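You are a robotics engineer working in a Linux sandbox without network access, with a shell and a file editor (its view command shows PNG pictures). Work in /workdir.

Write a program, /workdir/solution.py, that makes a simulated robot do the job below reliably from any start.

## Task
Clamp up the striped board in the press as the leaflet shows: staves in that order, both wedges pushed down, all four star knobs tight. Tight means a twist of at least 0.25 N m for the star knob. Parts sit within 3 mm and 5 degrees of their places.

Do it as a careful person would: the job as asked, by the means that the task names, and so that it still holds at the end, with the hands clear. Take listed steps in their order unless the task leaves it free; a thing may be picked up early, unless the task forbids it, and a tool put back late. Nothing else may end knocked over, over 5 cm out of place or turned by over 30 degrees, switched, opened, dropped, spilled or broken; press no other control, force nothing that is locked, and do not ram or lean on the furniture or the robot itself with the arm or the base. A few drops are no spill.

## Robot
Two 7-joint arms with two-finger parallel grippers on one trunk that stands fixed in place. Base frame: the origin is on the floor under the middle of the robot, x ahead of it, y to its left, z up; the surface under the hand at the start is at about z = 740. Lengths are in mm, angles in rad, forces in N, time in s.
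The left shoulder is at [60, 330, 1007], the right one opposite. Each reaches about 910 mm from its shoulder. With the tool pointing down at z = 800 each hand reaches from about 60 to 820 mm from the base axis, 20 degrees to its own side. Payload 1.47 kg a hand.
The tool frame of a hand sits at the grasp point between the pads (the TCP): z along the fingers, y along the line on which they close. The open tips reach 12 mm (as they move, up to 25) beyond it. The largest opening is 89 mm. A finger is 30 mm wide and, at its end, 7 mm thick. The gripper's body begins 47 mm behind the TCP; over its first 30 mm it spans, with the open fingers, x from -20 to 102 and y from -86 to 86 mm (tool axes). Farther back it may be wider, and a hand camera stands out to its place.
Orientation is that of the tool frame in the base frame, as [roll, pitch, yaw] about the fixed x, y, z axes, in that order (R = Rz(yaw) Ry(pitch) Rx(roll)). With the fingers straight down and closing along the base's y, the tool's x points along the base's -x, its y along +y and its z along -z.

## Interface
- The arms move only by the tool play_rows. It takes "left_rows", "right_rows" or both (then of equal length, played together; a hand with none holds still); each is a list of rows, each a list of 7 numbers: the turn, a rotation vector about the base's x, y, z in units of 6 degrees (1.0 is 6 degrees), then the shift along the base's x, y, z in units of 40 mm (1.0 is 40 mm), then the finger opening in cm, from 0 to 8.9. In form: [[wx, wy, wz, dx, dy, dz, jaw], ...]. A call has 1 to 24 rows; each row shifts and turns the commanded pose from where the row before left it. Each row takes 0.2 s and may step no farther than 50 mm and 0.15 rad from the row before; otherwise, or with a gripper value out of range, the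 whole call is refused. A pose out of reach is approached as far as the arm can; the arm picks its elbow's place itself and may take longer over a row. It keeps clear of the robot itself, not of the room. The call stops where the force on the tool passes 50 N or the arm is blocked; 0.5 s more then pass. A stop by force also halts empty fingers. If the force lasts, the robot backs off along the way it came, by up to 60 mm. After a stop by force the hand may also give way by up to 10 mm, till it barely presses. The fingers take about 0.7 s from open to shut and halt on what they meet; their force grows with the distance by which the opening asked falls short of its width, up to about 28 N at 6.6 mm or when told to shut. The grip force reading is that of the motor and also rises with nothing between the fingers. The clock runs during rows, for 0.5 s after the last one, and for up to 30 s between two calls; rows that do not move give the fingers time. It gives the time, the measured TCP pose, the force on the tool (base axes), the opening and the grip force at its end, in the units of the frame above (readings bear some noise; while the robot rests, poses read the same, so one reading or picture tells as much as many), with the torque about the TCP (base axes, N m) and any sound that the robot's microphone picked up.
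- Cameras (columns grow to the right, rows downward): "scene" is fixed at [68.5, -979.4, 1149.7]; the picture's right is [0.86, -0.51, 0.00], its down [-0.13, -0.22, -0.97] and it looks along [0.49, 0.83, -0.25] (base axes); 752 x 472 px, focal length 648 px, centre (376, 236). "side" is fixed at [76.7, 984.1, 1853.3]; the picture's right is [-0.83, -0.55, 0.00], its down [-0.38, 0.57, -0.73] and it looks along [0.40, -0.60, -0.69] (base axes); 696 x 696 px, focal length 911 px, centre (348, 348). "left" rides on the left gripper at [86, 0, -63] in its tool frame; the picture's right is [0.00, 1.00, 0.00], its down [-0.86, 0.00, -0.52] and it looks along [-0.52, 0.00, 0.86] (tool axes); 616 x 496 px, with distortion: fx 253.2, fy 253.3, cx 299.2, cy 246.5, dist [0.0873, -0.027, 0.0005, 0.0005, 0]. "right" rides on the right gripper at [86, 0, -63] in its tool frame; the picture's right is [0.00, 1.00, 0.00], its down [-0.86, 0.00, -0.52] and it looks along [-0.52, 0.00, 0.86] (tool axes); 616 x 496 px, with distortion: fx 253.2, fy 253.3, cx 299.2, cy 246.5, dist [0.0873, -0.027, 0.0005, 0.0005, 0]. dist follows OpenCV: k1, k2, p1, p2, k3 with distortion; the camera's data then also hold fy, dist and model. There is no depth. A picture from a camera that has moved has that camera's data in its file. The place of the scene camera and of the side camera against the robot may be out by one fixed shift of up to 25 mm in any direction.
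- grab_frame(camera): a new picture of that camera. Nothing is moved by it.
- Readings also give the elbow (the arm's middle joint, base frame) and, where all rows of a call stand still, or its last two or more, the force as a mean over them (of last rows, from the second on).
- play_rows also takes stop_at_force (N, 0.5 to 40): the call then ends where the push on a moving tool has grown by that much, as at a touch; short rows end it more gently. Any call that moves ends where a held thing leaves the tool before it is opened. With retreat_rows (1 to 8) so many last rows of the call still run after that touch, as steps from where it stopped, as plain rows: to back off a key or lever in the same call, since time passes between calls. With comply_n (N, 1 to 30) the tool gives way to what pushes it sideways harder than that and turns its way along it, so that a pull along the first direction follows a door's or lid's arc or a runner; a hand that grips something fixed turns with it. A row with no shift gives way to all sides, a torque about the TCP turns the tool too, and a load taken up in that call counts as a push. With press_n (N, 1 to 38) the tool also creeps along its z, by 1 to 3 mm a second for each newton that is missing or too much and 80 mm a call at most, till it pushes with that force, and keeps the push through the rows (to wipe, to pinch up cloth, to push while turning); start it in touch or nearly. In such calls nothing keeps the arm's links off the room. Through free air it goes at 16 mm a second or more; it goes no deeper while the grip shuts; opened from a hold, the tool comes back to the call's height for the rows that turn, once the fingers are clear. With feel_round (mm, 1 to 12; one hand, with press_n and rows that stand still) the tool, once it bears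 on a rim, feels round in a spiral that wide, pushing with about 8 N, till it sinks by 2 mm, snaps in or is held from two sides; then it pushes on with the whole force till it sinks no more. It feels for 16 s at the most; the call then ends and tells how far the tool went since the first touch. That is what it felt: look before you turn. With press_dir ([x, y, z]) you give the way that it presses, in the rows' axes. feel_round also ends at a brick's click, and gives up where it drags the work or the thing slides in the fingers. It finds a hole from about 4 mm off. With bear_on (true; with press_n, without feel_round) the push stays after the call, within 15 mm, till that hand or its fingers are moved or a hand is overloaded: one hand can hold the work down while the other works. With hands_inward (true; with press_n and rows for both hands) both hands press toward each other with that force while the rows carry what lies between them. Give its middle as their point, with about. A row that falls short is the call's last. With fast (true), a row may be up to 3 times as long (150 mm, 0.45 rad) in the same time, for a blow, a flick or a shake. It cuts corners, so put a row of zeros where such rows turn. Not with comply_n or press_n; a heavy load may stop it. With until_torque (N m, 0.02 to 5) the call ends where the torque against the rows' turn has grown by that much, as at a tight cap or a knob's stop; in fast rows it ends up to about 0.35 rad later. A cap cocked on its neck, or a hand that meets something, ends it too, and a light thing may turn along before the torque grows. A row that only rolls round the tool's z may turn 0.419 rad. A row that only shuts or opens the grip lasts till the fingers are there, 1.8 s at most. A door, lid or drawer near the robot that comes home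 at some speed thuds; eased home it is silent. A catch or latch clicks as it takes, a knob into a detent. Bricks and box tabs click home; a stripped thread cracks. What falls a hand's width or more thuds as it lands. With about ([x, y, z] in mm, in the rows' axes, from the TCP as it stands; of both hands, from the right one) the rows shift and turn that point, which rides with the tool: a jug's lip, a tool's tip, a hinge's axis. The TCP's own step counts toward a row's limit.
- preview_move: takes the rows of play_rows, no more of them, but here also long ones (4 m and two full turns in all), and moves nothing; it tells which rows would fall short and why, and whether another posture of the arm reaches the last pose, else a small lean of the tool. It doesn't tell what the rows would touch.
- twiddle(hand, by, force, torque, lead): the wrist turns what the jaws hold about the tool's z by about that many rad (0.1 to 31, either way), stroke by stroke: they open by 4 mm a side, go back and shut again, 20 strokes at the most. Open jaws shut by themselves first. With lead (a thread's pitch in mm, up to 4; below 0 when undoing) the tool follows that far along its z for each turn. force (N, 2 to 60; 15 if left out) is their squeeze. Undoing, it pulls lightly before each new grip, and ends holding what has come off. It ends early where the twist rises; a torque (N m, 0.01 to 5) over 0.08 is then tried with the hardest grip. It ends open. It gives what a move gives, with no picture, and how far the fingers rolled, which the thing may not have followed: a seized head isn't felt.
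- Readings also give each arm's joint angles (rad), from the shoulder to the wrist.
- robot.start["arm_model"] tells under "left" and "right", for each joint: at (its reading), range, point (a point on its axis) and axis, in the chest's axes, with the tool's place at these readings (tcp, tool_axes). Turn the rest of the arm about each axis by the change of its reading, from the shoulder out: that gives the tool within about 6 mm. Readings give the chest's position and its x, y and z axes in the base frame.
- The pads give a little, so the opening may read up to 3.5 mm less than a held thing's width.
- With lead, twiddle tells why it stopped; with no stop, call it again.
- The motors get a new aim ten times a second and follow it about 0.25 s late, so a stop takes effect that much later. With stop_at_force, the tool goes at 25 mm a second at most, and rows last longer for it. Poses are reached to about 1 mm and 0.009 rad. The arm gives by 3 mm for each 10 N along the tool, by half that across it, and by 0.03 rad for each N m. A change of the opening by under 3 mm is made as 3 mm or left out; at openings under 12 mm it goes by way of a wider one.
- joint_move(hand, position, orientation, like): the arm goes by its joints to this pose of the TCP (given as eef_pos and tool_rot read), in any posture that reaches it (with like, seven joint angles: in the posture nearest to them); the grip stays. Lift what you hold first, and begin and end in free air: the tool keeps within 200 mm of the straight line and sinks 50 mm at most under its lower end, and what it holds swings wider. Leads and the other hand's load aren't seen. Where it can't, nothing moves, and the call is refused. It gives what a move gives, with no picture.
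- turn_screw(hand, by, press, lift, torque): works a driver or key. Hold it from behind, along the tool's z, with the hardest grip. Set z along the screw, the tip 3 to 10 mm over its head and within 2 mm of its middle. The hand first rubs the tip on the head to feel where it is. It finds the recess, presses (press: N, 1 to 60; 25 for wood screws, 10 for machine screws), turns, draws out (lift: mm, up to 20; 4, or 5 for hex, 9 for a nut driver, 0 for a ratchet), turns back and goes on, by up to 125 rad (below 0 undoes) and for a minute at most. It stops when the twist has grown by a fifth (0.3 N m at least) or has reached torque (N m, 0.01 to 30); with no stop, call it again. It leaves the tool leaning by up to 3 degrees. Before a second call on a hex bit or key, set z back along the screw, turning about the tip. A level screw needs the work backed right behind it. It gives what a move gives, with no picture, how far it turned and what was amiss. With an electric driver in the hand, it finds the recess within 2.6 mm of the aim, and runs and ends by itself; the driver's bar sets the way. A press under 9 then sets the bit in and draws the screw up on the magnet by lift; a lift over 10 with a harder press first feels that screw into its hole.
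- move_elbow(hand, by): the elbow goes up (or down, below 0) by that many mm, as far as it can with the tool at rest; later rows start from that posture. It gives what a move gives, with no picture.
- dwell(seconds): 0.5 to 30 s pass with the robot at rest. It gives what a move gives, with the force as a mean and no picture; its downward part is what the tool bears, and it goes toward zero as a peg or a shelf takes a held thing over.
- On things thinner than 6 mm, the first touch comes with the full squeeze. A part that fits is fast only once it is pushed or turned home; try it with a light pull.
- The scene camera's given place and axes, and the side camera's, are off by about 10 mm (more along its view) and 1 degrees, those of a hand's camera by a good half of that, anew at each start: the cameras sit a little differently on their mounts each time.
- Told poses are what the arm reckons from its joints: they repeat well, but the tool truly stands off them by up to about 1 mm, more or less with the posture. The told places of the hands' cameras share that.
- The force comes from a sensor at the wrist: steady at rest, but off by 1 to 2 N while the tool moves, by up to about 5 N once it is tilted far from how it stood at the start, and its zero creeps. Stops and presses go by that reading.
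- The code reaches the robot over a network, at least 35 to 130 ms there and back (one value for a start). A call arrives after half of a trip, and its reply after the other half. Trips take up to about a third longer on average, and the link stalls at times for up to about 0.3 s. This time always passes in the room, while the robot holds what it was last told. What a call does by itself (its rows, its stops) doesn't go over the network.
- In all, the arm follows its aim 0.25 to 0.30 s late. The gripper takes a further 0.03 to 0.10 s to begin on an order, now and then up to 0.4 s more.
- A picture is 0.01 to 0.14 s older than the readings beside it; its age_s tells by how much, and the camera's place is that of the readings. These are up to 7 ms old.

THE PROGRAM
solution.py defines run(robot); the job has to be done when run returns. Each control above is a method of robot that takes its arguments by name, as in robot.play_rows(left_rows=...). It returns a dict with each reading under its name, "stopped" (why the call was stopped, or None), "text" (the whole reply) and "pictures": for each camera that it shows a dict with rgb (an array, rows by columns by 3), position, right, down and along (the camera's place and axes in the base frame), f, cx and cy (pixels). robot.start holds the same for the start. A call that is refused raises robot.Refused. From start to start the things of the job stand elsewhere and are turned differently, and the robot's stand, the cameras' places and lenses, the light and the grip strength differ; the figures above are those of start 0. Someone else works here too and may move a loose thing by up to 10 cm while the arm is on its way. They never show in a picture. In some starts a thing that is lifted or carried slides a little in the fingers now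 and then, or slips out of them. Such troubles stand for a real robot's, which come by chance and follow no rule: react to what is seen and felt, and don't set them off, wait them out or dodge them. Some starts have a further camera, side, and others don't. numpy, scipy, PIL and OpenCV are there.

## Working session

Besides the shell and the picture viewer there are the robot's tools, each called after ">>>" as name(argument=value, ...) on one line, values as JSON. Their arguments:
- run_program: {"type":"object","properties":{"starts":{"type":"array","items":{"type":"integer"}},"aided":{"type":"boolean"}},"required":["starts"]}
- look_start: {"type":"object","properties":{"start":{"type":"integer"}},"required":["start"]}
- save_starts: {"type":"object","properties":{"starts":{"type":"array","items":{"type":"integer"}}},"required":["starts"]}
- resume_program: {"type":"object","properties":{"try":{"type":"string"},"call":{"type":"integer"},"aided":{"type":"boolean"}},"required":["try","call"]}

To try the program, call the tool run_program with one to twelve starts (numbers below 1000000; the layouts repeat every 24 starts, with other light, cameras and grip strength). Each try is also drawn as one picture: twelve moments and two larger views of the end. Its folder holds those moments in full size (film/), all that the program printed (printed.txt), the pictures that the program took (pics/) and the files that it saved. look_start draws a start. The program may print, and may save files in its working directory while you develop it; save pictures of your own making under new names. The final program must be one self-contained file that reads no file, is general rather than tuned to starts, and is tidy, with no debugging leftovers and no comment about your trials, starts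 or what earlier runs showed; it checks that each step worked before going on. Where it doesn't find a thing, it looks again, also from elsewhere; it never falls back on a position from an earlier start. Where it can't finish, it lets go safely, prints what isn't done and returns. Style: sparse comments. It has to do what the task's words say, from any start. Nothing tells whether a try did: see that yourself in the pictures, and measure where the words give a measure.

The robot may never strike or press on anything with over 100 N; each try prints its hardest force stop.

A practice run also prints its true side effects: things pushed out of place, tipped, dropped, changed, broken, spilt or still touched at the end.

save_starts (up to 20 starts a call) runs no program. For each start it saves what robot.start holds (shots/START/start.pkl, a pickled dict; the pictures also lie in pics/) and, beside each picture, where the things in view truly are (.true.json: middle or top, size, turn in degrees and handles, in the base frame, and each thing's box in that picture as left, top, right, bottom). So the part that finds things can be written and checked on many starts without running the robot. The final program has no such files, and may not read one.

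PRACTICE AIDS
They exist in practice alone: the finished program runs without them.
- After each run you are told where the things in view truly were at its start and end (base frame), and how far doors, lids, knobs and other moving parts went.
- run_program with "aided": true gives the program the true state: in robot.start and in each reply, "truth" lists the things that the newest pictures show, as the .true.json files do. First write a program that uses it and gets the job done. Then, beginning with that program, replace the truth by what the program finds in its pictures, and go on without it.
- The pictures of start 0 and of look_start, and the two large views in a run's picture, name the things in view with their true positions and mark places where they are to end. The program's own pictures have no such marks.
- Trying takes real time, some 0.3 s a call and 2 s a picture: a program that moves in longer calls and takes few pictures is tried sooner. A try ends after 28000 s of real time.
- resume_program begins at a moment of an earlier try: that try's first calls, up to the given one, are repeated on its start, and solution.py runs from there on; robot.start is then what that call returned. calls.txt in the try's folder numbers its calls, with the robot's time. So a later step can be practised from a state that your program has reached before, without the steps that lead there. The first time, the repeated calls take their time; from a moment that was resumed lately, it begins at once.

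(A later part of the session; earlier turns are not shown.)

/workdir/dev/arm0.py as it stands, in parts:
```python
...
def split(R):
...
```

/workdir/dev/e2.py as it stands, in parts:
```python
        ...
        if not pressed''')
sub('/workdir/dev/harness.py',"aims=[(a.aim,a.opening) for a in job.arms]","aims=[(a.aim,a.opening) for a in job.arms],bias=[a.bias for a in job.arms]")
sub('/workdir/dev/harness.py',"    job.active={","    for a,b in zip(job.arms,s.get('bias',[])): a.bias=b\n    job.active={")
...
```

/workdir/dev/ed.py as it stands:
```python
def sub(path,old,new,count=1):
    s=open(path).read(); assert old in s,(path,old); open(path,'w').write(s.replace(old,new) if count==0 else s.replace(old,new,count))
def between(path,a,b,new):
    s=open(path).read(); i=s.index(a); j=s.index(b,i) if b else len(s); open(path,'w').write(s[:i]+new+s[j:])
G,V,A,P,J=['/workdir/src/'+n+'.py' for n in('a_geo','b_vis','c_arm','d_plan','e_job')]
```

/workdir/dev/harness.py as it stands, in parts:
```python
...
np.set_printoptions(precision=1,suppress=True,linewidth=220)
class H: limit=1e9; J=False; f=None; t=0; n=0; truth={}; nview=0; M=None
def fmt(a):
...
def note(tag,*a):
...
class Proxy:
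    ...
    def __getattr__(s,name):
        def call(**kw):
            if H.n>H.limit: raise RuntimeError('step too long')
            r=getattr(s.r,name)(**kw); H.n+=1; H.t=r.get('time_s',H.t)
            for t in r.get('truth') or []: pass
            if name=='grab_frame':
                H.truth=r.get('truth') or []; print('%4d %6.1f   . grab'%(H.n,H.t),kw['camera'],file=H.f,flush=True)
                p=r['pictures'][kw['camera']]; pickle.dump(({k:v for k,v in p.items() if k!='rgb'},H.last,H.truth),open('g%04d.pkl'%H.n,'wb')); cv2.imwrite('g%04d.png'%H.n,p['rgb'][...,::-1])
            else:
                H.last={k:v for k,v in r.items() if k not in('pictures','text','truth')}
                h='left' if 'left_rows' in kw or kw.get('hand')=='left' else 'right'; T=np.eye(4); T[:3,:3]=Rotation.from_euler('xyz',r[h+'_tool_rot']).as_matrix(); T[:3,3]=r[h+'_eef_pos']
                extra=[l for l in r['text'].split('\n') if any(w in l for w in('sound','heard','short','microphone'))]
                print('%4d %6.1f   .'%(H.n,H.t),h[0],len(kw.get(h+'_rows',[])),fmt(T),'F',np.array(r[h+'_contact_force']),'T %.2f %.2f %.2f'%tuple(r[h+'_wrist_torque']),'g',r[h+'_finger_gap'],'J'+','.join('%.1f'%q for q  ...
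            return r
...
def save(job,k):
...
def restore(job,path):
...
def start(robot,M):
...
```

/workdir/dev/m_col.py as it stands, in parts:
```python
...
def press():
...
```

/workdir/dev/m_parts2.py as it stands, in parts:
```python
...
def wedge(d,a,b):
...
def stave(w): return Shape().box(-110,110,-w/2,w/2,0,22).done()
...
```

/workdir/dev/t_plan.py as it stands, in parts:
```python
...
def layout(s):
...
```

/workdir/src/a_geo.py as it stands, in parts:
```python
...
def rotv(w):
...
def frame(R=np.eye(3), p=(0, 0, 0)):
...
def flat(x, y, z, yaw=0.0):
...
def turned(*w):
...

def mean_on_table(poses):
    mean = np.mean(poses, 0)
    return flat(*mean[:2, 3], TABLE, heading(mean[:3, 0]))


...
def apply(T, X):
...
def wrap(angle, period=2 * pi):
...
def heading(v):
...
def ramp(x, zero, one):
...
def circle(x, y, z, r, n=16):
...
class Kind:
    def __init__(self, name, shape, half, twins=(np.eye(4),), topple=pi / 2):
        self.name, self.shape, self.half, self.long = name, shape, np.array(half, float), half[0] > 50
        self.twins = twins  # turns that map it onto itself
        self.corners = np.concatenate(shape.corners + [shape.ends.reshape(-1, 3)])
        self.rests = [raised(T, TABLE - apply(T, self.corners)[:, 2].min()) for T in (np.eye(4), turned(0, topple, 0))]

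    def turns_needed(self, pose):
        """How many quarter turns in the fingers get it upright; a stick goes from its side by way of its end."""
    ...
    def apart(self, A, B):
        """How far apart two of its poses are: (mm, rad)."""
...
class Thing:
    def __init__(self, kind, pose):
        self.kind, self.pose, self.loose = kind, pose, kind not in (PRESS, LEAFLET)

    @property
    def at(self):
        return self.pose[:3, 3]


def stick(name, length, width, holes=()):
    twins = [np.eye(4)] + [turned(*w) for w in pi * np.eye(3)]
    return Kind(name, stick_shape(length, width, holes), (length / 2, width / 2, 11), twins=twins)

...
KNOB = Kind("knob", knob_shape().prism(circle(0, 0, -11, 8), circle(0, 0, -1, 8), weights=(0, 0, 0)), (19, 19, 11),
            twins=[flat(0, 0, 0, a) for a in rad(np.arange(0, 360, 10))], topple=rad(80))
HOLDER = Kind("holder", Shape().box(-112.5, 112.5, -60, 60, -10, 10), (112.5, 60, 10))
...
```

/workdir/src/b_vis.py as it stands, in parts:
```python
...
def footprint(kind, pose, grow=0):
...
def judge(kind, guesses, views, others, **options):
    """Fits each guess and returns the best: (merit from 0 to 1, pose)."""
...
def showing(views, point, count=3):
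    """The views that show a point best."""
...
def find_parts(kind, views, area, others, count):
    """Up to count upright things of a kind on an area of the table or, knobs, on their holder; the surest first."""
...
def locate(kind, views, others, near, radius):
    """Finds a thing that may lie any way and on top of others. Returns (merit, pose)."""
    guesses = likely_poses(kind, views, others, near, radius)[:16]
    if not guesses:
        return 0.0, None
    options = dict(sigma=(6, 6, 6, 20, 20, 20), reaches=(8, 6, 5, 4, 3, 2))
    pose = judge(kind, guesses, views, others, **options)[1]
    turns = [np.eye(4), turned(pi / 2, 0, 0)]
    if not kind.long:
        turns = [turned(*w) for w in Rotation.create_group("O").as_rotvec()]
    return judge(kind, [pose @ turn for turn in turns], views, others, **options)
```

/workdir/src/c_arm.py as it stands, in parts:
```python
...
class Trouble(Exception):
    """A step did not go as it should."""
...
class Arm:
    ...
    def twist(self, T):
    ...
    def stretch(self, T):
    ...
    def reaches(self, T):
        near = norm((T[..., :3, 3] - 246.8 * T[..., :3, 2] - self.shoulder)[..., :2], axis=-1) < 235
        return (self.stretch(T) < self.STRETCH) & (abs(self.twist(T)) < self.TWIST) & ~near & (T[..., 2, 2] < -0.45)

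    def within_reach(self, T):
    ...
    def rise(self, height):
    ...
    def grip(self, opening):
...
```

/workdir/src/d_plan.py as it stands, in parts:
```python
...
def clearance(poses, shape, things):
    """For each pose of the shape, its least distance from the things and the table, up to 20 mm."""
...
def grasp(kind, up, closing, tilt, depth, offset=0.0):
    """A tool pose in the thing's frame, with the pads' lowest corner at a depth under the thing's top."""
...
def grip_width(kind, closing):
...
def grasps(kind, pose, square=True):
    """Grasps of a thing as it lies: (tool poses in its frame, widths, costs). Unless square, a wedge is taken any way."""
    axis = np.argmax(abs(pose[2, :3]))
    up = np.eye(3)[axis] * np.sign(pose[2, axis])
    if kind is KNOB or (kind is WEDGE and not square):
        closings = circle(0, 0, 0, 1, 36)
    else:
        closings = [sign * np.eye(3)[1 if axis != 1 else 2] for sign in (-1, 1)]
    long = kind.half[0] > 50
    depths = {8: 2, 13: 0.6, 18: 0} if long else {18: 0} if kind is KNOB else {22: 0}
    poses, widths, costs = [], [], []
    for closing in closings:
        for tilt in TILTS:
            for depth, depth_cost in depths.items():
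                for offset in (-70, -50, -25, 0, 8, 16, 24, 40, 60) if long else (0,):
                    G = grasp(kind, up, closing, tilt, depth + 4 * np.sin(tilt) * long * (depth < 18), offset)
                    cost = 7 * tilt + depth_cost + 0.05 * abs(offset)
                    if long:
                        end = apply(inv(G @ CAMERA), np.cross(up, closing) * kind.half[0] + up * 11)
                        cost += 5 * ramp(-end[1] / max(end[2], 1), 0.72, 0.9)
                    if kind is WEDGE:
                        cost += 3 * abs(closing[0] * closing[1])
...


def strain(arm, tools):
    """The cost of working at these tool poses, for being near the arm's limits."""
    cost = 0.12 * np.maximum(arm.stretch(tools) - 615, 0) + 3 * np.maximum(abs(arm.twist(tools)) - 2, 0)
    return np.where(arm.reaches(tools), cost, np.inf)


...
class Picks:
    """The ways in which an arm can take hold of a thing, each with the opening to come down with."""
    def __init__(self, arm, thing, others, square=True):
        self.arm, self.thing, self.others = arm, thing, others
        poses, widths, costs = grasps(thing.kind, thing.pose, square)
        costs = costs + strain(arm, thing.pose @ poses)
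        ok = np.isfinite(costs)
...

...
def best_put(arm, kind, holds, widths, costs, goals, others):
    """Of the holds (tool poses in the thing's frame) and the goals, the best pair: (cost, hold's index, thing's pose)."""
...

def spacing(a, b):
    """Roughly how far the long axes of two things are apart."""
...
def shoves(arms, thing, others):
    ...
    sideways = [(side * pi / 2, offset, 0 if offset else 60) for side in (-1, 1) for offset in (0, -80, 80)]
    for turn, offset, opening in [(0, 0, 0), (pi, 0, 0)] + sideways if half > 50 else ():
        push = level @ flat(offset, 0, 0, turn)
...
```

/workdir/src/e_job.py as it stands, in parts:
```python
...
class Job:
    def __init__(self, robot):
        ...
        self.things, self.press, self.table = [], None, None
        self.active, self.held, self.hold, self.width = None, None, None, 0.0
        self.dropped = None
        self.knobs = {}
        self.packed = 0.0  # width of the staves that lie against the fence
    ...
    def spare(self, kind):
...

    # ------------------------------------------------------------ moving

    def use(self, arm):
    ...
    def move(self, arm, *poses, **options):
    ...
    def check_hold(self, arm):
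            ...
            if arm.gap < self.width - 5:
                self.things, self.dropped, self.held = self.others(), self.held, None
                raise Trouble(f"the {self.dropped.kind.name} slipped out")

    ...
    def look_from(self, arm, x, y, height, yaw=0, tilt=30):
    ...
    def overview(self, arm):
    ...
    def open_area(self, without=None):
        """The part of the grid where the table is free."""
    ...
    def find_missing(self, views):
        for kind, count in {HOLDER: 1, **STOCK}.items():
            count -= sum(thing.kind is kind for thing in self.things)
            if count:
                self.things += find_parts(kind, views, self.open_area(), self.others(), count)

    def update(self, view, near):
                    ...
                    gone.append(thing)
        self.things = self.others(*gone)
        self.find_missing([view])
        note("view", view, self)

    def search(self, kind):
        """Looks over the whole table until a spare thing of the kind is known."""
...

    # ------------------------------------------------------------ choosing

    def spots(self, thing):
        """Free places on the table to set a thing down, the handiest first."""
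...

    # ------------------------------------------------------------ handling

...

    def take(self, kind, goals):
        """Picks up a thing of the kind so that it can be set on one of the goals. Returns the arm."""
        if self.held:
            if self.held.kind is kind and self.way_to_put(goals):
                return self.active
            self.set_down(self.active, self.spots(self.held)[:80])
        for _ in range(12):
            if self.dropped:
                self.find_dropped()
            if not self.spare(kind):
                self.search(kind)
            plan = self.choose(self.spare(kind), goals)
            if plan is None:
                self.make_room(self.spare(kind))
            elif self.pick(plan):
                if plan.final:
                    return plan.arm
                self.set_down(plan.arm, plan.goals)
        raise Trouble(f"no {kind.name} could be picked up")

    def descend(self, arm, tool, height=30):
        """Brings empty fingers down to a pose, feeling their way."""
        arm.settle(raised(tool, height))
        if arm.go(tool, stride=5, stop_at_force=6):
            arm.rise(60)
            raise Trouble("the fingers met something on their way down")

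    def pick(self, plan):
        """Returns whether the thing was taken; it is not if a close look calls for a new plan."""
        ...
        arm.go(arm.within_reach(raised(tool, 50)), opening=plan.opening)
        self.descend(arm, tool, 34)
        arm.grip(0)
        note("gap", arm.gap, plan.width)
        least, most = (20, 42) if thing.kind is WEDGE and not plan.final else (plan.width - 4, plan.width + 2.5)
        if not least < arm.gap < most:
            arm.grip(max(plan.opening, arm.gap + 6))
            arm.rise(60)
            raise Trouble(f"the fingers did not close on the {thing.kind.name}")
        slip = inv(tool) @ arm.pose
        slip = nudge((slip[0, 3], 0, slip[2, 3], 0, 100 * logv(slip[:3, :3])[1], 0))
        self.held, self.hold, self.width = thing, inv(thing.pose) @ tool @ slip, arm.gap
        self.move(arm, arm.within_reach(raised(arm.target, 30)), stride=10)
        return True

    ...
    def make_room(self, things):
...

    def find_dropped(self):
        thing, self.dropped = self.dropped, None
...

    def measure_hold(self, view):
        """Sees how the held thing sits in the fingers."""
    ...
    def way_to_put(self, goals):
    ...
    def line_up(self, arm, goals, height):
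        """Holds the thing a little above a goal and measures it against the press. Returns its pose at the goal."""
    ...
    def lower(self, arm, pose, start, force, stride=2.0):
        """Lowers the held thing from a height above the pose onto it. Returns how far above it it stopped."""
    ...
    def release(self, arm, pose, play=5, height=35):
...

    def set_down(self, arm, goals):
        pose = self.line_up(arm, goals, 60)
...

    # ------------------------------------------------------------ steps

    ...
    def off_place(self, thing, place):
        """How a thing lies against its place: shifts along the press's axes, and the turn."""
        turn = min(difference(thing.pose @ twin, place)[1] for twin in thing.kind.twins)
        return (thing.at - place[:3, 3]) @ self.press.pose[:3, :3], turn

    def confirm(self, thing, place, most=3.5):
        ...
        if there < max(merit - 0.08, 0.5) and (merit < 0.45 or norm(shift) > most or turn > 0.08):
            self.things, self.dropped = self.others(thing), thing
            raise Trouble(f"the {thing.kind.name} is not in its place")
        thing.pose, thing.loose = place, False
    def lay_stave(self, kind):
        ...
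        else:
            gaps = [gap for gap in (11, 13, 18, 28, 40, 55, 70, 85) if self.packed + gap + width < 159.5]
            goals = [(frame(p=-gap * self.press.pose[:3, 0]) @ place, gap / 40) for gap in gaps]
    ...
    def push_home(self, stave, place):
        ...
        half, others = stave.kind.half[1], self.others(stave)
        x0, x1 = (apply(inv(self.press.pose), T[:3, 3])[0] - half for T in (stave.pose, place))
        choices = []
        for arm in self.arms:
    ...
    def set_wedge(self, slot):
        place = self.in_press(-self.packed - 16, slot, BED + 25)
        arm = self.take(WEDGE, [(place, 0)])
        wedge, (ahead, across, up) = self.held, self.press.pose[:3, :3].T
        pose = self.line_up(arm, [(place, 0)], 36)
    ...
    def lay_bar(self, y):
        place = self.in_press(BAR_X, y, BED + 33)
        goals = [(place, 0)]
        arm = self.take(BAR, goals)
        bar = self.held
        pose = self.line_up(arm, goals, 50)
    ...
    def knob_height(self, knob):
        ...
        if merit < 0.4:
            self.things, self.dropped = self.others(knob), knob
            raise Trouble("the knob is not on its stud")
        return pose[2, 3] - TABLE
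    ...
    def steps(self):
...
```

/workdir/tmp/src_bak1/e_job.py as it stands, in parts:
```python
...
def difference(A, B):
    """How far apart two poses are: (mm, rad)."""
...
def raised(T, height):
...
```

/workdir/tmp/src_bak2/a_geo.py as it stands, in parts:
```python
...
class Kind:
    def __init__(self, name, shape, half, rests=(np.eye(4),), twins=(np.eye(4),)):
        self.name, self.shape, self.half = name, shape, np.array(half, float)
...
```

```bash
cd /workdir/dev; cat > e4.py <<'E'
from ed import *
sub(G,"twins=(np.eye(4),), topple=pi / 2):","twins=(np.eye(4),)):")
sub(G,", topple=rad(80))",")")
sub(G,'''        self.rests = [raised(T, TABLE - apply(T, self.corners)[:, 2].min()) for T in (np.eye(4), turned(0, topple, 0))]
''','''        self.rests = [self.on_table(np.eye(3)), self.on_table(rotv((0, pi / 2, 0)))]  # upright, and a quarter turn from it

    def on_table(self, R):
        return frame(R, (0, 0, TABLE - (self.corners @ R[2]).min()))
''')
sub(G,'''def mean_on_table''','''def levelled(T):
    """The pose, turned so that the axis nearest to upright is upright."""
    axis = np.argmax(abs(T[2, :3]))
    return frame(Rotation.align_vectors([0, 0, 1], T[:3, axis] * np.sign(T[2, axis]))[0].as_matrix() @ T[:3, :3], T[:3, 3])


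def mean_on_table''')
sub(G,'''    @property
    def at(self):
        return self.pose[:3, 3]
''','''    @property
    def at(self):
        return self.pose[:3, 3]

    @property
    def toppled(self):
        return self.kind.turns_needed(self.pose)
''')
sub(V,'''    return judge(kind, [pose @ turn for turn in turns], views, others, **options)
''','''    merit, pose = judge(kind, [pose @ turn for turn in turns], views, others, **options)
    level = judge(kind, [levelled(pose)], views, others, sigma=(4, 4, 4, 0, 0, 10), reaches=(5, 4, 3, 2))
    return level if level[0] > merit - 0.03 and difference(level[1], pose)[1] < 0.25 else (merit, pose)
''')
sub(A,'''        return (self.stretch(T) < self.STRETCH) & (abs(self.twist(T)) < self.TWIST) & ~near & (T[..., 2, 2] < -0.45)
''','''        outward = abs(wrap(heading(T[..., :3, 2]) - self.bearing(T))) < 1
        upright = T[..., 2, 2] < np.where(outward, -0.24, -0.75)
        return (self.stretch(T) < self.STRETCH) & (abs(self.twist(T)) < self.TWIST) & ~near & upright
''')
sub(P,'''def strain(arm, tools):''','''def turning_grasps(kind, pose):
    """Grasps of a toppled thing, with the tilts that a quarter turn in the fingers calls for."""
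    vertical, (x, y, z) = pose[2, :3], np.eye(3)
    up = levelled(pose)[2, :3].round()
    if kind.long:
        sides = product((z, -z), (y, -y)) if up[0] else [(up, z), (up, -z)]
        choices = product(sides, (-20, -15, 0), (13, 17), (-30, 0, 30))
    else:
        closings, depths = ([x, -x] if up[1] else [y, -y]), (14, 19, 24)
        if kind is KNOB and vertical[2] < -0.95:
            closings, depths = circle(0, 0, 0, 1, 12), (19,)
        elif kind is KNOB:
            across = np.cross(vertical, z) / norm(vertical[:2])
            up, closings, depths = vertical, [across, -across], (24, 29)
        choices = product(product([up], closings), (-20, -15, 0, 15, 30, 45, 70), depths, (-10, -5, 0, 5, 10))
    poses, widths, costs = [], [], []
    for (up, closing), tilt, depth, offset in choices:
        middle = 5 * np.cross(up, closing)[2] * (kind is KNOB)
        poses.append(grasp(kind, up, closing, rad(tilt), depth, middle + offset)), widths.append(grip_width(kind, closing))
        costs.append(abs(tilt + 20) / 40 + abs(offset) / kind.half[0] * 3 - depth / 8)
    return np.array(poses), np.array(widths), np.array(costs)


def strain(arm, tools):''')
sub(P,"        poses, widths, costs = grasps(thing.kind, thing.pose, square)\n","        poses, widths, costs = turning_grasps(thing.kind, thing.pose) if thing.toppled else grasps(thing.kind, thing.pose, square)\n")
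sub(P,'''    axis = np.argmax(abs(pose[2, :3]))
    up = np.eye(3)[axis] * np.sign(pose[2, axis])
    if kind is KNOB or (kind is WEDGE and not square):
        closings = circle(0, 0, 0, 1, 36)
    else:
        closings = [sign * np.eye(3)[1 if axis != 1 else 2] for sign in (-1, 1)]
    long = kind.half[0] > 50
''','''    up, long = np.eye(3)[2] * np.sign(pose[2, 2]), kind.long
    closings = circle(0, 0, 0, 1, 36) if kind is KNOB or not square else circle(0, 0, 0, 1, 4)[1::2]
''')
sub(P,'"""Grasps of a thing as it lies:','"""Grasps of an upright thing:')
sub(P,'''    return np.where(arm.reaches(tools), cost, np.inf)''','''    aside = abs(wrap(heading(tools[..., :3, 2]) - arm.bearing(tools))) * ramp(tools[..., 2, 2], -0.75, -0.4)
    return np.where(arm.reaches(tools), cost + 3 * aside ** 2, np.inf)''')
sub(P,'''def spacing(a, b):''','''def cheapest(plans):
    return min(filter(None, plans), key=lambda plan: plan.cost, default=None)


def spacing(a, b):''')
sub(P,"sideways if half > 50 else ():","sideways if thing.kind.long and not thing.toppled else ():")

sub(J,'''        self.active, self.held, self.hold, self.width = None, None, None, 0.0
        self.dropped = None
''','''        self.lost = []  # things that are no longer where they were last known
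        self.active, self.held, self.hold, self.width, self.origin = None, None, None, 0.0, None
''')
sub(J,'''    # ------------------------------------------------------------ moving
''','''    def missing(self, kind):
        return STOCK.get(kind, 1) - sum(thing.kind is kind for thing in self.things)

    def lose(self, thing):
        self.things.remove(thing)
        self.lost.append(thing)

    def on_press(self, thing):
        return (footprint(thing.kind, thing.pose) & footprint(PRESS, self.press.pose)).sum() > 20

    # ------------------------------------------------------------ moving
''')
sub(J,'''                self.things, self.dropped, self.held = self.others(), self.held, None
                raise Trouble(f"the {self.dropped.kind.name} slipped out")''','''                thing, self.held = self.held, None
                self.lose(thing)
                raise Trouble(f"the {thing.kind.name} slipped out")''')
sub(J,'''        for kind, count in {HOLDER: 1, **STOCK}.items():
            count -= sum(thing.kind is kind for thing in self.things)
            if count:
                self.things += find_parts(kind, views, self.open_area(), self.others(), count)
''','''        for kind in (HOLDER, *STOCK):
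            if self.missing(kind):
                self.things += find_parts(kind, views, self.open_area(), self.others(), self.missing(kind))
''')
sub(J,'''        self.things = self.others(*gone)
''','''        for thing in gone:
            self.lose(thing)
''')
between(J,'    def search(self, kind):','    # ------------------------------------------------------------ choosing','''    def look_round(self, kind, point):
        """Looks from three sides for a thing that may lie any way about a point."""
        arm = min(self.arms, key=lambda arm: norm(point - arm.shoulder) - 120 * (arm is self.active))
        bearing = heading(point - arm.shoulder)
        x, y, _ = apply(flat(*arm.shoulder, bearing), (max(norm((point - arm.shoulder)[:2]) - 40, 340), 0, 0))
        yaws = sorted((-70, 0, 70), reverse=bool(arm.twist(arm.target) > 0))
        views = [self.look_from(arm, x, y, 170, np.degrees(bearing) + yaw, 15) for yaw in yaws]
        merit, pose = locate(kind, views, self.others(), point, 200)
        note("located", kind.name, merit, pose)
        if merit > 0.55:
            self.things.append(Thing(kind, pose))
        self.find_missing(views)
        note("view", views[-1], self)

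    def recover(self):
        """Looks for the lost things where they were last known."""
        while self.lost:
            thing = self.lost[-1]
            if thing.kind in STOCK and self.missing(thing.kind):
                note("dropped", thing.kind.name, thing.pose)
                self.look_round(thing.kind, thing.at)
            self.lost.pop()

    def search(self, kind):
        """Looks over the whole table until a spare thing of the kind is known."""
        views = []
        for arm in sorted(self.arms, key=lambda arm: arm is not self.active):
            views += self.overview(arm)
            self.find_missing(views)
            if self.spare(kind):
                return
        points = [np.array((x, y, TABLE)) for x in (420, 760) for y in (-380, -80, 220, 520)]
        hints = [locate(kind, showing(views, point), self.others(), point, 190) for point in points if showing(views, point)]
        for merit, pose in sorted(hints, key=lambda hint: -hint[0])[:3]:
            if merit > 0.3 and not self.spare(kind):
                self.look_round(kind, pose[:3, 3])
        if not self.spare(kind):
            raise Trouble(f"no {kind.name} was found")

''')
between(J,'    def spots(self, thing):','    # ------------------------------------------------------------ handling','''    def spots(self, thing, rest=None):
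        """Free places on the table to set a thing down, upright unless a rest is given; the handiest first."""
        kind, spots = thing.kind, []
        rest = kind.rests[0] if rest is None else rest
        room = cv2.distanceTransform(self.open_area(thing).astype(np.uint8), cv2.DIST_L2, 5) * CELL
        half, tilted = abs(rest[:3, :3]) @ kind.half, rest[2, 2] < 0.9
        along = np.linspace(-1, 1, 9)[:, None] * (half - min(half[:2])) * (1, 1, 0)
        yaws = rad(np.arange(0, 360, 15) if tilted else np.arange(0, 1 if kind is KNOB else 180 if kind.long else 360, 30))
        for x, y, yaw in product(range(340, 700, 30), range(-420, 540, 30), yaws):
            i, j, _ = ((apply(flat(x, y, 0, yaw), along) - (GRID_X[0, 0], GRID_Y[0, 0], 0)) / CELL).astype(int).T
            margin = room[i, j].min() - min(half[:2])
            if margin > 20:
                cost = np.hypot(x - 450, y - self.press.at[1] / 2) / 100 + max(55 - margin, 0) / 8
                spots.append((flat(x, y, 0, yaw) @ rest, cost + abs(wrap(yaw)) * (kind is WEDGE and not tilted)))
        return sorted(spots, key=lambda spot: spot[1])

    def direct(self, thing, goals, others):
        plans = [Picks(arm, thing, others).plan(goals) for arm in self.arms]
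        for plan in filter(None, plans):
            plan.cost += 0.8 * (plan.arm is not self.active)
        return cheapest(plans)

    def by_way_of_table(self, thing, spots, goals=None):
        """A plan that sets the thing down on a spot from where it can be taken straight to a goal."""
        others = self.others(thing)
        for square in (True, False)[:1 + (thing.kind is WEDGE)]:
            picks = [p for p in (Picks(arm, thing, others, square) for arm in self.arms) if len(p.costs)]
            plans = []
            for spot in spots if picks else ():
                plan = cheapest(p.plan([spot]) for p in picks)
                onward = plan and (self.direct(Thing(thing.kind, spot[0]), goals, others) if goals else plan)
                if onward:
                    plan.cost, plan.final = plan.cost + onward.cost + 6, False
                    plans.append(plan)
                    if len(plans) == 5:
                        break
            if plans:
                return cheapest(plans)

    def choose(self, things, goals):
        plans = [plan for plan in (self.direct(thing, goals, self.others(thing)) for thing in things) if plan]
        if min([plan.cost for plan in plans], default=np.inf) > 13:
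            plans += filter(None, (self.by_way_of_table(thing, self.spots(thing)[:80], goals) for thing in things))
        return min(plans, key=lambda plan: plan.cost - plan.thing.at[0] / 120, default=None)

    def righting(self, thing):
        """A plan that sets a toppled thing down a quarter turn nearer to upright, or else as it lies in a free place."""
        kind, upright = thing.kind, self.spots(thing)
        if thing.toppled == 1:
            plan = self.by_way_of_table(thing, upright)
        else:
            plan = self.by_way_of_table(thing, self.spots(thing, kind.rests[1]), upright[:100])
        return plan or self.by_way_of_table(thing, self.spots(thing, kind.on_table(levelled(thing.pose)[:3, :3]))[:400])

''')
between(J,'    def take(self, kind, goals):','    def descend','''    def take(self, kind, goals):
        """Picks up a thing of the kind so that it can be set on one of the goals. Returns the arm."""
        if self.held:
            if self.held.kind is kind and not kind.turns_needed(self.origin) and self.way_to_put(goals):
                return self.active
            self.set_down(self.active, self.spots(self.held)[:80])
        for _ in range(14):
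            self.recover()
            if not self.spare(kind):
                self.search(kind)
            astray = [thing for thing in self.things if thing.loose and thing.kind in STOCK and (thing.toppled or self.on_press(thing))]
            things = astray[:1] or self.spare(kind)
            if things[0].toppled:
                plan = self.righting(things[0])
            elif things[0].kind is kind:
                plan = self.choose(things, goals)
            else:
                plan = self.by_way_of_table(things[0], self.spots(things[0])[:80])
            if plan is None:
                self.make_room(things)
            elif self.pick(plan):
                if plan.final:
                    return plan.arm
                self.set_down(plan.arm, plan.goals)
        raise Trouble(f"no {kind.name} could be picked up")

''')
sub(J,'''        self.descend(arm, tool, 34)
        arm.grip(0)
        note("gap", arm.gap, plan.width)
        least, most = (20, 42) if thing.kind is WEDGE and not plan.final else (plan.width - 4, plan.width + 2.5)
        if not least < arm.gap < most:
            arm.grip(max(plan.opening, arm.gap + 6))
            arm.rise(60)
            raise Trouble(f"the fingers did not close on the {thing.kind.name}")
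''','''        try:
            self.descend(arm, tool, 34)
            arm.grip(0)
            note("gap", arm.gap, plan.width)
            least, most = (20, 42) if thing.kind is WEDGE and not plan.final else (plan.width - 4, plan.width + 2.5)
            if not least < arm.gap < most:
                arm.grip(max(plan.opening, arm.gap + 6))
                arm.rise(60)
                raise Trouble(f"the fingers did not close on the {thing.kind.name}")
        except Trouble:
            self.lose(thing)
            raise
''')
sub(J,"        self.held, self.hold, self.width = thing, inv(thing.pose) @ tool @ slip, arm.gap\n","        self.held, self.hold, self.width, self.origin = thing, inv(thing.pose) @ tool @ slip, arm.gap, thing.pose\n")
between(J,'    def find_dropped(self):','    def measure_hold','')
between(J,'    def set_down(self','    # ------------------------------------------------------------ steps','''    def set_down(self, arm, spots):
        """Sets the held thing on a spot or, if none suits its hold, back where it was."""
        thing, spots = self.held, spots + [(self.origin, 50)]
        pose = self.line_up(arm, [(raised(pose, rise), cost + rise) for pose, cost in spots for rise in (0, 3, 8)], 60)
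        pose = raised(pose, min((spot[2, 3] - pose[2, 3] for spot, _ in spots), key=lambda drop: abs(drop + 4)))
        self.move(arm, raised(pose @ self.hold, 30))
        self.lower(arm, raised(pose, -2), 26, 3, stride=2.5)
        self.release(arm, pose, 18, 50)
        if thing.toppled and thing.kind is KNOB:
            self.lose(thing)

''')
sub(J,'''            self.things, self.dropped = self.others(thing), thing
''','''            self.lose(thing)
''')
sub(J,'''            self.things, self.dropped = self.others(knob), knob
''','''            self.lose(knob)
''')
sub(J,'''        turn = min(difference(thing.pose @ twin, place)[1] for twin in thing.kind.twins)
        return (thing.at - place[:3, 3]) @ self.press.pose[:3, :3], turn
''','''        return (thing.at - place[:3, 3]) @ self.press.pose[:3, :3], thing.kind.apart(thing.pose, place)[1]

    def found_at(self, kind, place, low, high, turn):
        """A spare thing that already lies about a place, within bounds along the press's axes, or None."""
        if not self.held:
            self.recover()
            for thing in self.spare(kind):
                shift, angle = self.off_place(thing, place)
                if (low < shift).all() and (shift < high).all() and angle < turn:
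                    return thing
''')
between(J,'''        if self.dropped:
            self.find_dropped()
        for stave in''','''            gaps = [gap''','''        stave = self.found_at(kind, place, (self.packed + width - 125, -5, -3.5), (4, 5, 3.5), 0.2)
        if not stave:
''')
sub(J,'''        x0, x1 = (apply(inv(self.press.pose), T[:3, 3])[0] - half for T in (stave.pose, place))
''','''        x0, x1 = (apply(inv(self.press.pose), T[:3, 3])[0] - half - 45 * abs(T[:3, 0] @ self.press.pose[:3, 0]) for T in (stave.pose, place))
''')
sub(J,'''        arm = self.take(WEDGE, [(place, 0)])
''','''        wedge = self.found_at(WEDGE, place, (-4, -3, -3), (3, 3, 10), 0.1)
        if wedge:
            wedge.pose, wedge.loose = place, False
            return
        arm = self.take(WEDGE, [(place, 0)])
''')
sub(J,'''        goals = [(place, 0)]
        arm = self.take(BAR, goals)
''','''        bar, goals = self.found_at(BAR, place, (-3, -3, -3), (3, 3, 3), 0.09), [(place, 0)]
        if bar:
            bar.pose, bar.loose = place, False
            return
        arm = self.take(BAR, goals)
''')
sub('/workdir/dev/harness.py',"            r=getattr(s.r,name)(**kw); H.n+=1;",'''            key=[k for k in kw if 'rows' in k]
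            if H.drop is not None and name=='play_rows' and H.job.held and len(kw[key[0]])>=6 and 'stop_at_force' not in kw:
                rows=kw[key[0]]; k=int(H.drop*len(rows)); H.drop=None
                rows=[r[:6]+[8.9 if i>=k else r[6]] for i,r in enumerate((rows+[[0]*7]*2)[:k+2])]
                note('FORCED DROP',k); s.r.play_rows(**{key[0]:rows}); H.n+=1
                r=dict(call(**{key[0]:[[0]*7]})); r['stopped']='held thing left the tool'; return r
            r=getattr(s.r,name)(**kw); H.n+=1;''')
sub('/workdir/dev/harness.py',"class H: limit=1e9;","class H: drop=None; job=None; limit=1e9;")
E
python e4.py; grep -n "dropped" ../src/*.py; cat > main_dev.py <<'E'
import sys; sys.path[:0]=['/workdir/src','/workdir/dev']
from harness import *
import e_job as M
RESUME=None; LAST=99; SKIP=(); DROP=0; SEED=0; H.J=False
def run(robot):
    job=H.job=M.Job(start(robot,M)); k0=restore(job,RESUME) if RESUME else 0
    rng=np.random.default_rng(int(abs(robot.start['left_eef_pos'][0]*10+robot.start['right_eef_pos'][1]*100))+SEED)
    for k,(name,step) in enumerate(job.steps()):
        drop,where=rng.random(),min(rng.random()*1.3,1)
        if k<k0 or k>LAST or any(s in name for s in SKIP): continue
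        if k: save(job,k)
        H.limit=H.n+450; H.drop=where if (drop<DROP if not callable(DROP) else DROP(k,name)) else None
        for attempt in range(7):
            note('STEP',k,name)
            try: step(); break
            except (M.Trouble,robot.Refused) as e:
                note('TROUBLE',str(e)); print(k,str(e)[:50],end='; ')
            except Exception: note('EXC',traceback.format_exc()); print('failed in',k,name); return
        else: return
    note('DONE'); print('done')
E
cat t_plan.py | head -50
```

```text
../src/e_job.py:178:                note("dropped", thing.kind.name, thing.pose)
from load import *
import plans
H.f=None
def layout(s):
    job=M.Job(Fake); px=780 if s==14 else 730; py=plans.PY[s]
    job.press=Thing(PRESS,flat(px,py,TABLE)); job.things=[job.press,Thing(LEAFLET,flat(px+85,py,TABLE))]; job.table=(GRID_X>245)&(abs(GRID_Y-py)<620)
    K={'wal':STAVES['walnut'],'ash':STAVES['ash'],'pad':STAVES['padauk'],'blu':BAR,'yel':WEDGE,'sta':KNOB}
    for t in plans.things(s):
        k=K.get(t['name'][:3])
        if k and abs(t['centre'][1])<760:
            a=rad(t['yaw'])+(pi/2 if k is WEDGE or (k is not KNOB and t['size'][1]>t['size'][0]) else 0); job.things.append(Thing(k,flat(*t['centre'],a)))
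    L=job.things[1]; L.pose=flat(px+125,py,TABLE)
    while min(clearance([raised(t.pose,20)],t.kind.shape,[L])[0] for t in job.things[2:] if t.at[1]>py)<15 and L.at[1]>py-120: L.pose[1,3]-=10
    kn=job.spare(KNOB); c=np.mean([t.at for t in kn],0); d=min((t.at-kn[0].at for t in kn[1:]),key=norm); a=wrap(heading(d),pi/2)
    job.things.append(Thing(HOLDER,flat(c[0],c[1],750,a)@flat(-47,0,0)))
    return job
if __name__=='__main__':
  for s in map(int,sys.argv[1:]):
    job=layout(s); print('L',s,len(job.things))
    def do(kind,goals,place):
        for i in range(4):
            t0=time.time(); p=job.choose(job.spare(kind),goals) if job.spare(kind) else None
            if p:
                job.active=p.arm; t=p.thing
                if not p.final or p.cost>9: print('  ',kind.name,p.arm.side,p.final,'%.1f'%p.cost,fmt(p.tool),p.opening,'' if p.final else fmt(p.goals[0][0])[:14],'%.1fs'%(time.time()-t0))
                break
            w,q=job.room_plans(job.spare(kind)); ways=[w] if w else []
            if q: print('   MOVE',q.thing.kind.name,q.thing.at,'%.1fs'%(time.time()-t0)); q.thing.pose=q.goals[0][0]; continue
            if not ways:
                print('  ',kind.name,'NONE',[t.at for t in job.spare(kind)])
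                if not job.spare(kind): return
                t=job.spare(kind)[0]; break
            c,arm,t,o,st,sh,pose=min(ways,key=lambda w:w[0]); print('   SHOVE',kind.name,'%.1f'%c,t.at[:2],o,fmt(st),sh[:2],'turn %.0f'%np.degrees(difference(pose,t.pose)[1]),'%.1fs'%(time.time()-t0)); t.pose=pose
        t.pose=place; t.loose=False; return t
    for n in M.ORDER:
        kind=M.STAVES[n]; w=2*kind.half[1]
        goals=[(job.in_press(-job.packed-g-w/2,0,29,pi/2),g/40) for g in (11,13,18,28,40,55,70,85) if job.packed+g+w<159.5]
        do(kind,goals,job.in_press(-job.packed-w/2,0,29,pi/2)); job.packed+=w
    for s in M.SLOTS: P=job.in_press(-162,s,43); do(M.WEDGE,[(P,0)],P)
    for s in M.BAR_Y: P=job.in_press(-83,s,51); do(M.BAR,[(P,0)],P)
    out=[]
    for x,y in ((-181,-95),(15,-95),(-181,95),(15,95)):
        P=job.in_press(x,y,88); t=do(M.KNOB,[(P,0)],job.in_press(x,y,74))
        if t: a,T,sp=job.arc(t); out.append('%s %.0f t%.0f'%(a.side[0],np.degrees(sp),np.degrees(np.arccos(-T[2,2]))))
    print('   arcs',out)
```

```bash
cd /workdir/dev; cat > e5.py <<'E'
from ed import *
sub(J,'''        pose = raised(pose, min((spot[2, 3] - pose[2, 3] for spot, _ in spots), key=lambda drop: abs(drop + 4)))
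''','''        pose[2, 3] = min((spot for spot, _ in spots), key=lambda spot: difference(spot, pose)[0])[2, 3]
''')
E
python e5.py; cat > t_right.py <<'E'
from t_plan import *
rng=np.random.default_rng(int(sys.argv[1]))
R={'side':rotv((pi/2,0,0)),'face':rotv((0,pi/2,0)),'slope':rotv((0,-rad(78.7),0)),'down':rotv((pi,0,0)),'lean':rotv((0,pi/4,0))}
for kind,rest in [(STAVES['walnut'],'side'),(STAVES['ash'],'side'),(BAR,'side'),(WEDGE,'face'),(WEDGE,'slope'),(WEDGE,'side'),(WEDGE,'down'),(KNOB,'lean'),(KNOB,'face'),(KNOB,'down')]:
  for rep in range(2):
    job=layout(int(rng.integers(24))); t=job.spare(kind)[0]
    if not kind.long:
        for o in job.things[2:]:
            if o.kind in STAVES.values(): job.things.remove(o)
    while True:
        t.pose=flat(rng.uniform(400,720),rng.uniform(-350,450),0,rng.uniform(-pi,pi))@kind.on_table(R[rest])
        if clearance([raised(t.pose,30)],kind.shape,job.others(t))[0]>12 and clearance([raised(t.pose,9)],kind.shape,job.others(t))[0]>2: break
    s='%s %s %s:'%(kind.name,rest,t.at[:2].round())
    for i in range(4):
        if not t.toppled: break
        t0=time.time(); p=job.righting(t)
        if not p: s+=' NONE'; break
        b=best_put(p.arm,kind,p.hold[None],np.array([p.width]),np.zeros(1),p.goals,job.others(t))
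        s+=' %s %s>%s %.0fs'%(p.arm.side[0],fmt(p.tool).split(' ',2)[2][:-1],fmt(b[2]@p.hold) if (b[2]@p.hold)[2,2]<-.3 else fmt(b[2]@p.hold).replace(' | ',' E'),time.time()-t0); t.pose=b[2]
    print(re.sub(r'(\d)\.\d',r'\1',s))
E
python t_right.py 1
```

```text
Still running in the background as job /tmp/bash_jobs.1000/d680ae82488b (pid 4704).
```

```bash
cat /tmp/bash_jobs.1000/d680ae82488b/stdout /tmp/bash_jobs.1000/d680ae82488b/stderr | head -30; kill -- -$(cat /tmp/bash_jobs.1000/d680ae82488b/pid); cd /workdir/dev; timeout 200 python -u t_right.py 1 2>&1 | head -30
```

```text
walnut side [437. 149.]: r 773 y99 t20><438 77 854 y30 t70> 0s l 855 y-60 t70><402 205 773 y-60 t20> 0s
walnut side [482. 261.]: l 773 y-108 t20><412 17 854 y-45 t70> 0s r 855 y45 t70><460 65 773 y90 t20> 0s
ash side [446. 224.]: l 781 y-80 t20><446 83 855 y-60 t70> 0s r 855 y30 t70><367 -145 773 y120 t20> 0s
ash side [ 443. -313.]: r 781 y62 t20><453 34 855 y75 t70> 0s l 855 y-15 t70><460 55 773 y-90 t20> 0s
bar side [ 492. -272.]: r 781 y86 t20><407 106 860 y30 t70> 0s l 860 y-60 t70><522 -205 773 y60 t20> 0s
bar side [469. -18.]: r 781 y-13 t20><407 16 860 y30 t70> 0s l 860 y-60 t70><404 -2 773 y-30 t20> 0s
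wedge face [ 501. -333.]: r 776 y117 t20><409 60 769 y0 t70> 0s
wedge face [ 420. -276.]: l 776 y166 t20><409 60 769 y0 t70> 0s
```

```bash
cd /workdir/dev; sed -i 's/clearance(\[raised(t.pose,9)\],kind.shape,job.others(t))\[0\]>2/min(clearance([flat(0,0,h)@t.pose],kind.shape,job.others(t))[0] for h in(17,20))>2/; s/raised(t.pose,30)/raised(t.pose,35)/' t_right.py; timeout 400 python -u t_right.py 2 2>&1 | tail -14
```

```text
wedge face [543. 294.]: l 786 y116 t20><369 90 774 y0 t70> 0s
wedge face [575. 284.]: l 776 y-33 t20><409 60 769 y0 t70> 0s
wedge slope [594. 424.]: l 771 y15 t8><400 50 769 y-90 t70> 0s
wedge slope [462.  89.]: l 771 y-75 t58><449 60 774 y0 t20> 0s
wedge side [401. 375.]: l 773 y-28 t20><430 -8 770 y-90 t70> 0s
wedge side [ 466. -144.]: l 773 y-102 t20><340 81 770 y-90 t70> 0s
wedge down [438. 424.]: l 794 y-20 t20><409 20 770 y-45 t70> 1s l 776 y-45 t20><409 30 769 y0 t70> 0s
wedge down [478. 163.]: r 799 y129 t20><400 42 766 y30 t70> 1s l 776 y30 t20><409 90 769 y0 t70> 0s
knob lean [428.  26.]: l 779 y31 t20><425 18 773 y70 t25> 0s
knob lean [ 477. -227.]: r 779 y-39 t20><381 55 773 y160 t25> 0s
knob face [ 535. -114.]: r 782 y54 t20><358 100 764 y60 t70> 0s
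knob face [636. 356.]: l 771 y40 t70><434 41 770 y70 t20> 0s
knob down [421. 313.]: r 770 y-73 t20><420 -77 769 y60 t70> 4s r 784 y60 t20><417 -81 767 y60 t70> 0s
knob down [404. 281.]: r 770 y172 t20><416 46 769 y45 t70> 3s r 777 y45 t20><418 46 767 y50 t70> 0s
```

```bash
cd /workdir; sed "s/SKIP=(); DROP=0/SKIP=('run it','tighten'); DROP=1/; s/H.J=False/H.J=True/" dev/main_dev.py > solution.py; cat > sm.sh <<'E'
#!/bin/bash
# usage: sm.sh runprefix width lines : events of each run
for d in /workdir/runs/$1*; do echo "== $(basename $d) $(tail -1 $d/log.txt | cut -c1-40)"; grep -e TROUBLE -e ' EXC' -e Error -e ' located' -e ' shove' $d/log.txt | grep -v 'slipped out' | sed 's/  */ /g' | cut -c1-${2:-130} | head -${3:-12}; done
E
```

```text
(no output)
```

>>> run_program(starts=[58,60], aided=true)

```text
start 58: the program ran to its end; ended at 651 s after 417 calls; force stops 0; side effects: none; picture: runs/017_start58/film.png
truly, at the start (base frame, mm): walnut stave middle [710.0, 305.0, 751.0], turned -92.0 degrees; ash stave middle [754.0, 279.0, 751.0], turned -90.0 degrees; padauk stave middle [563.0, 423.0, 751.0], turned -122.0 degrees; walnut stave middle [900.0, 337.0, 751.0], turned 94.0 degrees; padauk stave middle [380.0, 139.0, 751.0], turned 91.0 degrees; ash stave middle [569.0, 189.0, 751.0], turned 21.0 degrees; walnut stave middle [379.0, -337.0, 751.0], turned -23.0 degrees; yellow wedge middle [892.0, -388.0, 765.0], turned -76.0 degrees; blue clamping bar middle [584.0, -174.0, 751.0], turned -102.0 degrees; yellow wedge middle [461.0, -96.0, 765.0], turned -62.0 degrees; blue clamping bar middle [676.0, -253.0, 751.0], turned -86.0 degrees; star knob middle [691.0, -326.0, 771.0], turned -90.0 degrees; star knob middle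 [690.0, -396.0, 771.0], turned -90.0 degrees; star knob middle [761.0, -327.0, 771.0], turned -90.0 degrees; star knob middle [760.0, -397.0, 771.0], turned -90.0 degrees; cell cover middle [440.0, -910.0, 751.0], turned -90.0 degrees
truly, at the end (base frame, mm): walnut stave middle [657.0, 0.0, 769.0], turned -90.0 degrees; ash stave middle [617.0, -1.0, 769.0], turned -90.0 degrees; padauk stave middle [674.0, -1.0, 769.0], turned 90.0 degrees; walnut stave middle [900.0, 337.0, 751.0], turned 94.0 degrees; padauk stave middle [640.0, 0.0, 769.0], turned -90.0 degrees; ash stave middle [697.0, -1.0, 769.0], turned -90.0 degrees; walnut stave middle [721.0, 1.0, 769.0], turned -90.0 degrees; yellow wedge middle [892.0, -388.0, 765.0], turned -76.0 degrees; blue clamping bar middle [584.0, -174.0, 751.0], turned -102.0 degrees; yellow wedge middle [461.0, -96.0, 765.0], turned -62.0 degrees; blue clamping bar middle [676.0, -253.0, 751.0], turned -86.0 degrees; star knob middle [691.0, -326.0, 771.0], turned -90.0 degrees; star knob middle [690.0, -396.0, 771.0], turned -90.0 degrees; star knob middle [761.0, -327.0, 771.0], turned -90.0 degrees; star knob middle [760.0, -397.0, 771.0], turned -90.0 degrees; cell cover middle [440.0, -910.0, 751.0], turned -90.0 degrees
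1 the walnut slipped out; 2 the ash slipped out; 3 the padauk slipped out; 4 the fingers did not close on the walnut; 4 the walnut slipped out; 5 the padauk slipped out; 6 the ash slipped out; /workdir/src/e_job.py:306: UserWarning: Gimbal lock detected. Setting third angle to zero since it is not possible to uniquely determine all angles.
  note("plan", arm.side, thing.kind.name, plan.final, plan.cost, thing.pose, plan.tool, plan.opening, plan.goals[0][0])
/workdir/src/e_job.py:149: UserWarning: Gimbal lock detected. Setting third angle to zero since it is not possible to uniquely determine all angles.
  note("update", thing.kind.name, merit, pose, pose[:3, 3] - thing.at)
7 the hand fell short; 7 the hand fell short; 7 the hand fell short; 7 the hand fell short; 7 the hand fell short; 7 the hand fell short; 7 the hand fell short;

start 60: the program ran to its end; ended at 479 s after 308 calls; force stops 0; side effects: none; picture: runs/017_start60/film.png
truly, at the start (base frame, mm): walnut stave middle [622.0, 154.0, 751.0], turned 2.0 degrees; ash stave middle [838.0, 355.0, 751.0], turned 17.0 degrees; padauk stave middle [357.0, 313.0, 751.0], turned 174.0 degrees; walnut stave middle [665.0, 324.0, 751.0], turned -86.0 degrees; padauk stave middle [380.0, 117.0, 751.0], turned -103.0 degrees; ash stave middle [608.0, 315.0, 751.0], turned -91.0 degrees; walnut stave middle [411.0, -408.0, 751.0], turned -84.0 degrees; yellow wedge middle [465.0, -126.0, 765.0], turned -45.0 degrees; blue clamping bar middle [637.0, -195.0, 751.0], turned -84.0 degrees; yellow wedge middle [352.0, -104.0, 765.0], turned 47.0 degrees; blue clamping bar middle [698.0, -275.0, 751.0], turned -97.0 degrees; star knob middle [732.0, -373.0, 771.0], turned -76.0 degrees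; star knob middle [750.0, -440.0, 771.0], turned -76.0 degrees; star knob middle [800.0, -355.0, 771.0], turned -76.0 degrees; star knob middle [818.0, -423.0, 771.0], turned -76.0 degrees
truly, at the end (base frame, mm): walnut stave middle [622.0, 154.0, 751.0], turned 2.0 degrees; ash stave middle [584.0, 8.0, 778.0], turned -85.0 degrees; padauk stave middle [640.0, 0.0, 769.0], turned 90.0 degrees; walnut stave middle [721.0, -2.0, 769.0], turned 90.0 degrees; padauk stave middle [674.0, 0.0, 769.0], turned -90.0 degrees; ash stave middle [697.0, 0.0, 769.0], turned 90.0 degrees; walnut stave middle [657.0, -1.0, 769.0], turned 90.0 degrees; yellow wedge middle [465.0, -126.0, 765.0], turned -45.0 degrees; blue clamping bar middle [430.0, 59.0, 751.0], turned 0.0 degrees; yellow wedge middle [352.0, -104.0, 765.0], turned 47.0 degrees; blue clamping bar middle [341.0, 90.0, 751.0], turned 0.0 degrees; star knob middle [732.0, -373.0, 771.0], turned -76.0 degrees; star knob middle [750.0, -440.0, 771.0], turned -76.0 degrees; star knob middle [800.0, -355.0, 771.0], turned -76.0 degrees; star knob middle [818.0, -423.0, 771.0], turned -76.0 degrees
1 the rows must be a list of 1 to 24 entries; 2 the rows must be a list of 1 to 24 entries; 3 the padauk slipped out; 4 the walnut slipped out; 5 the padauk slipped out; 6 the ash slipped out; 6 the ash cannot be reached; 6 the ash cannot be reached; 6 the ash cannot be reached; 6 the ash cannot be reached; 6 the ash cannot be reached; 6 the ash cannot be reached;
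```

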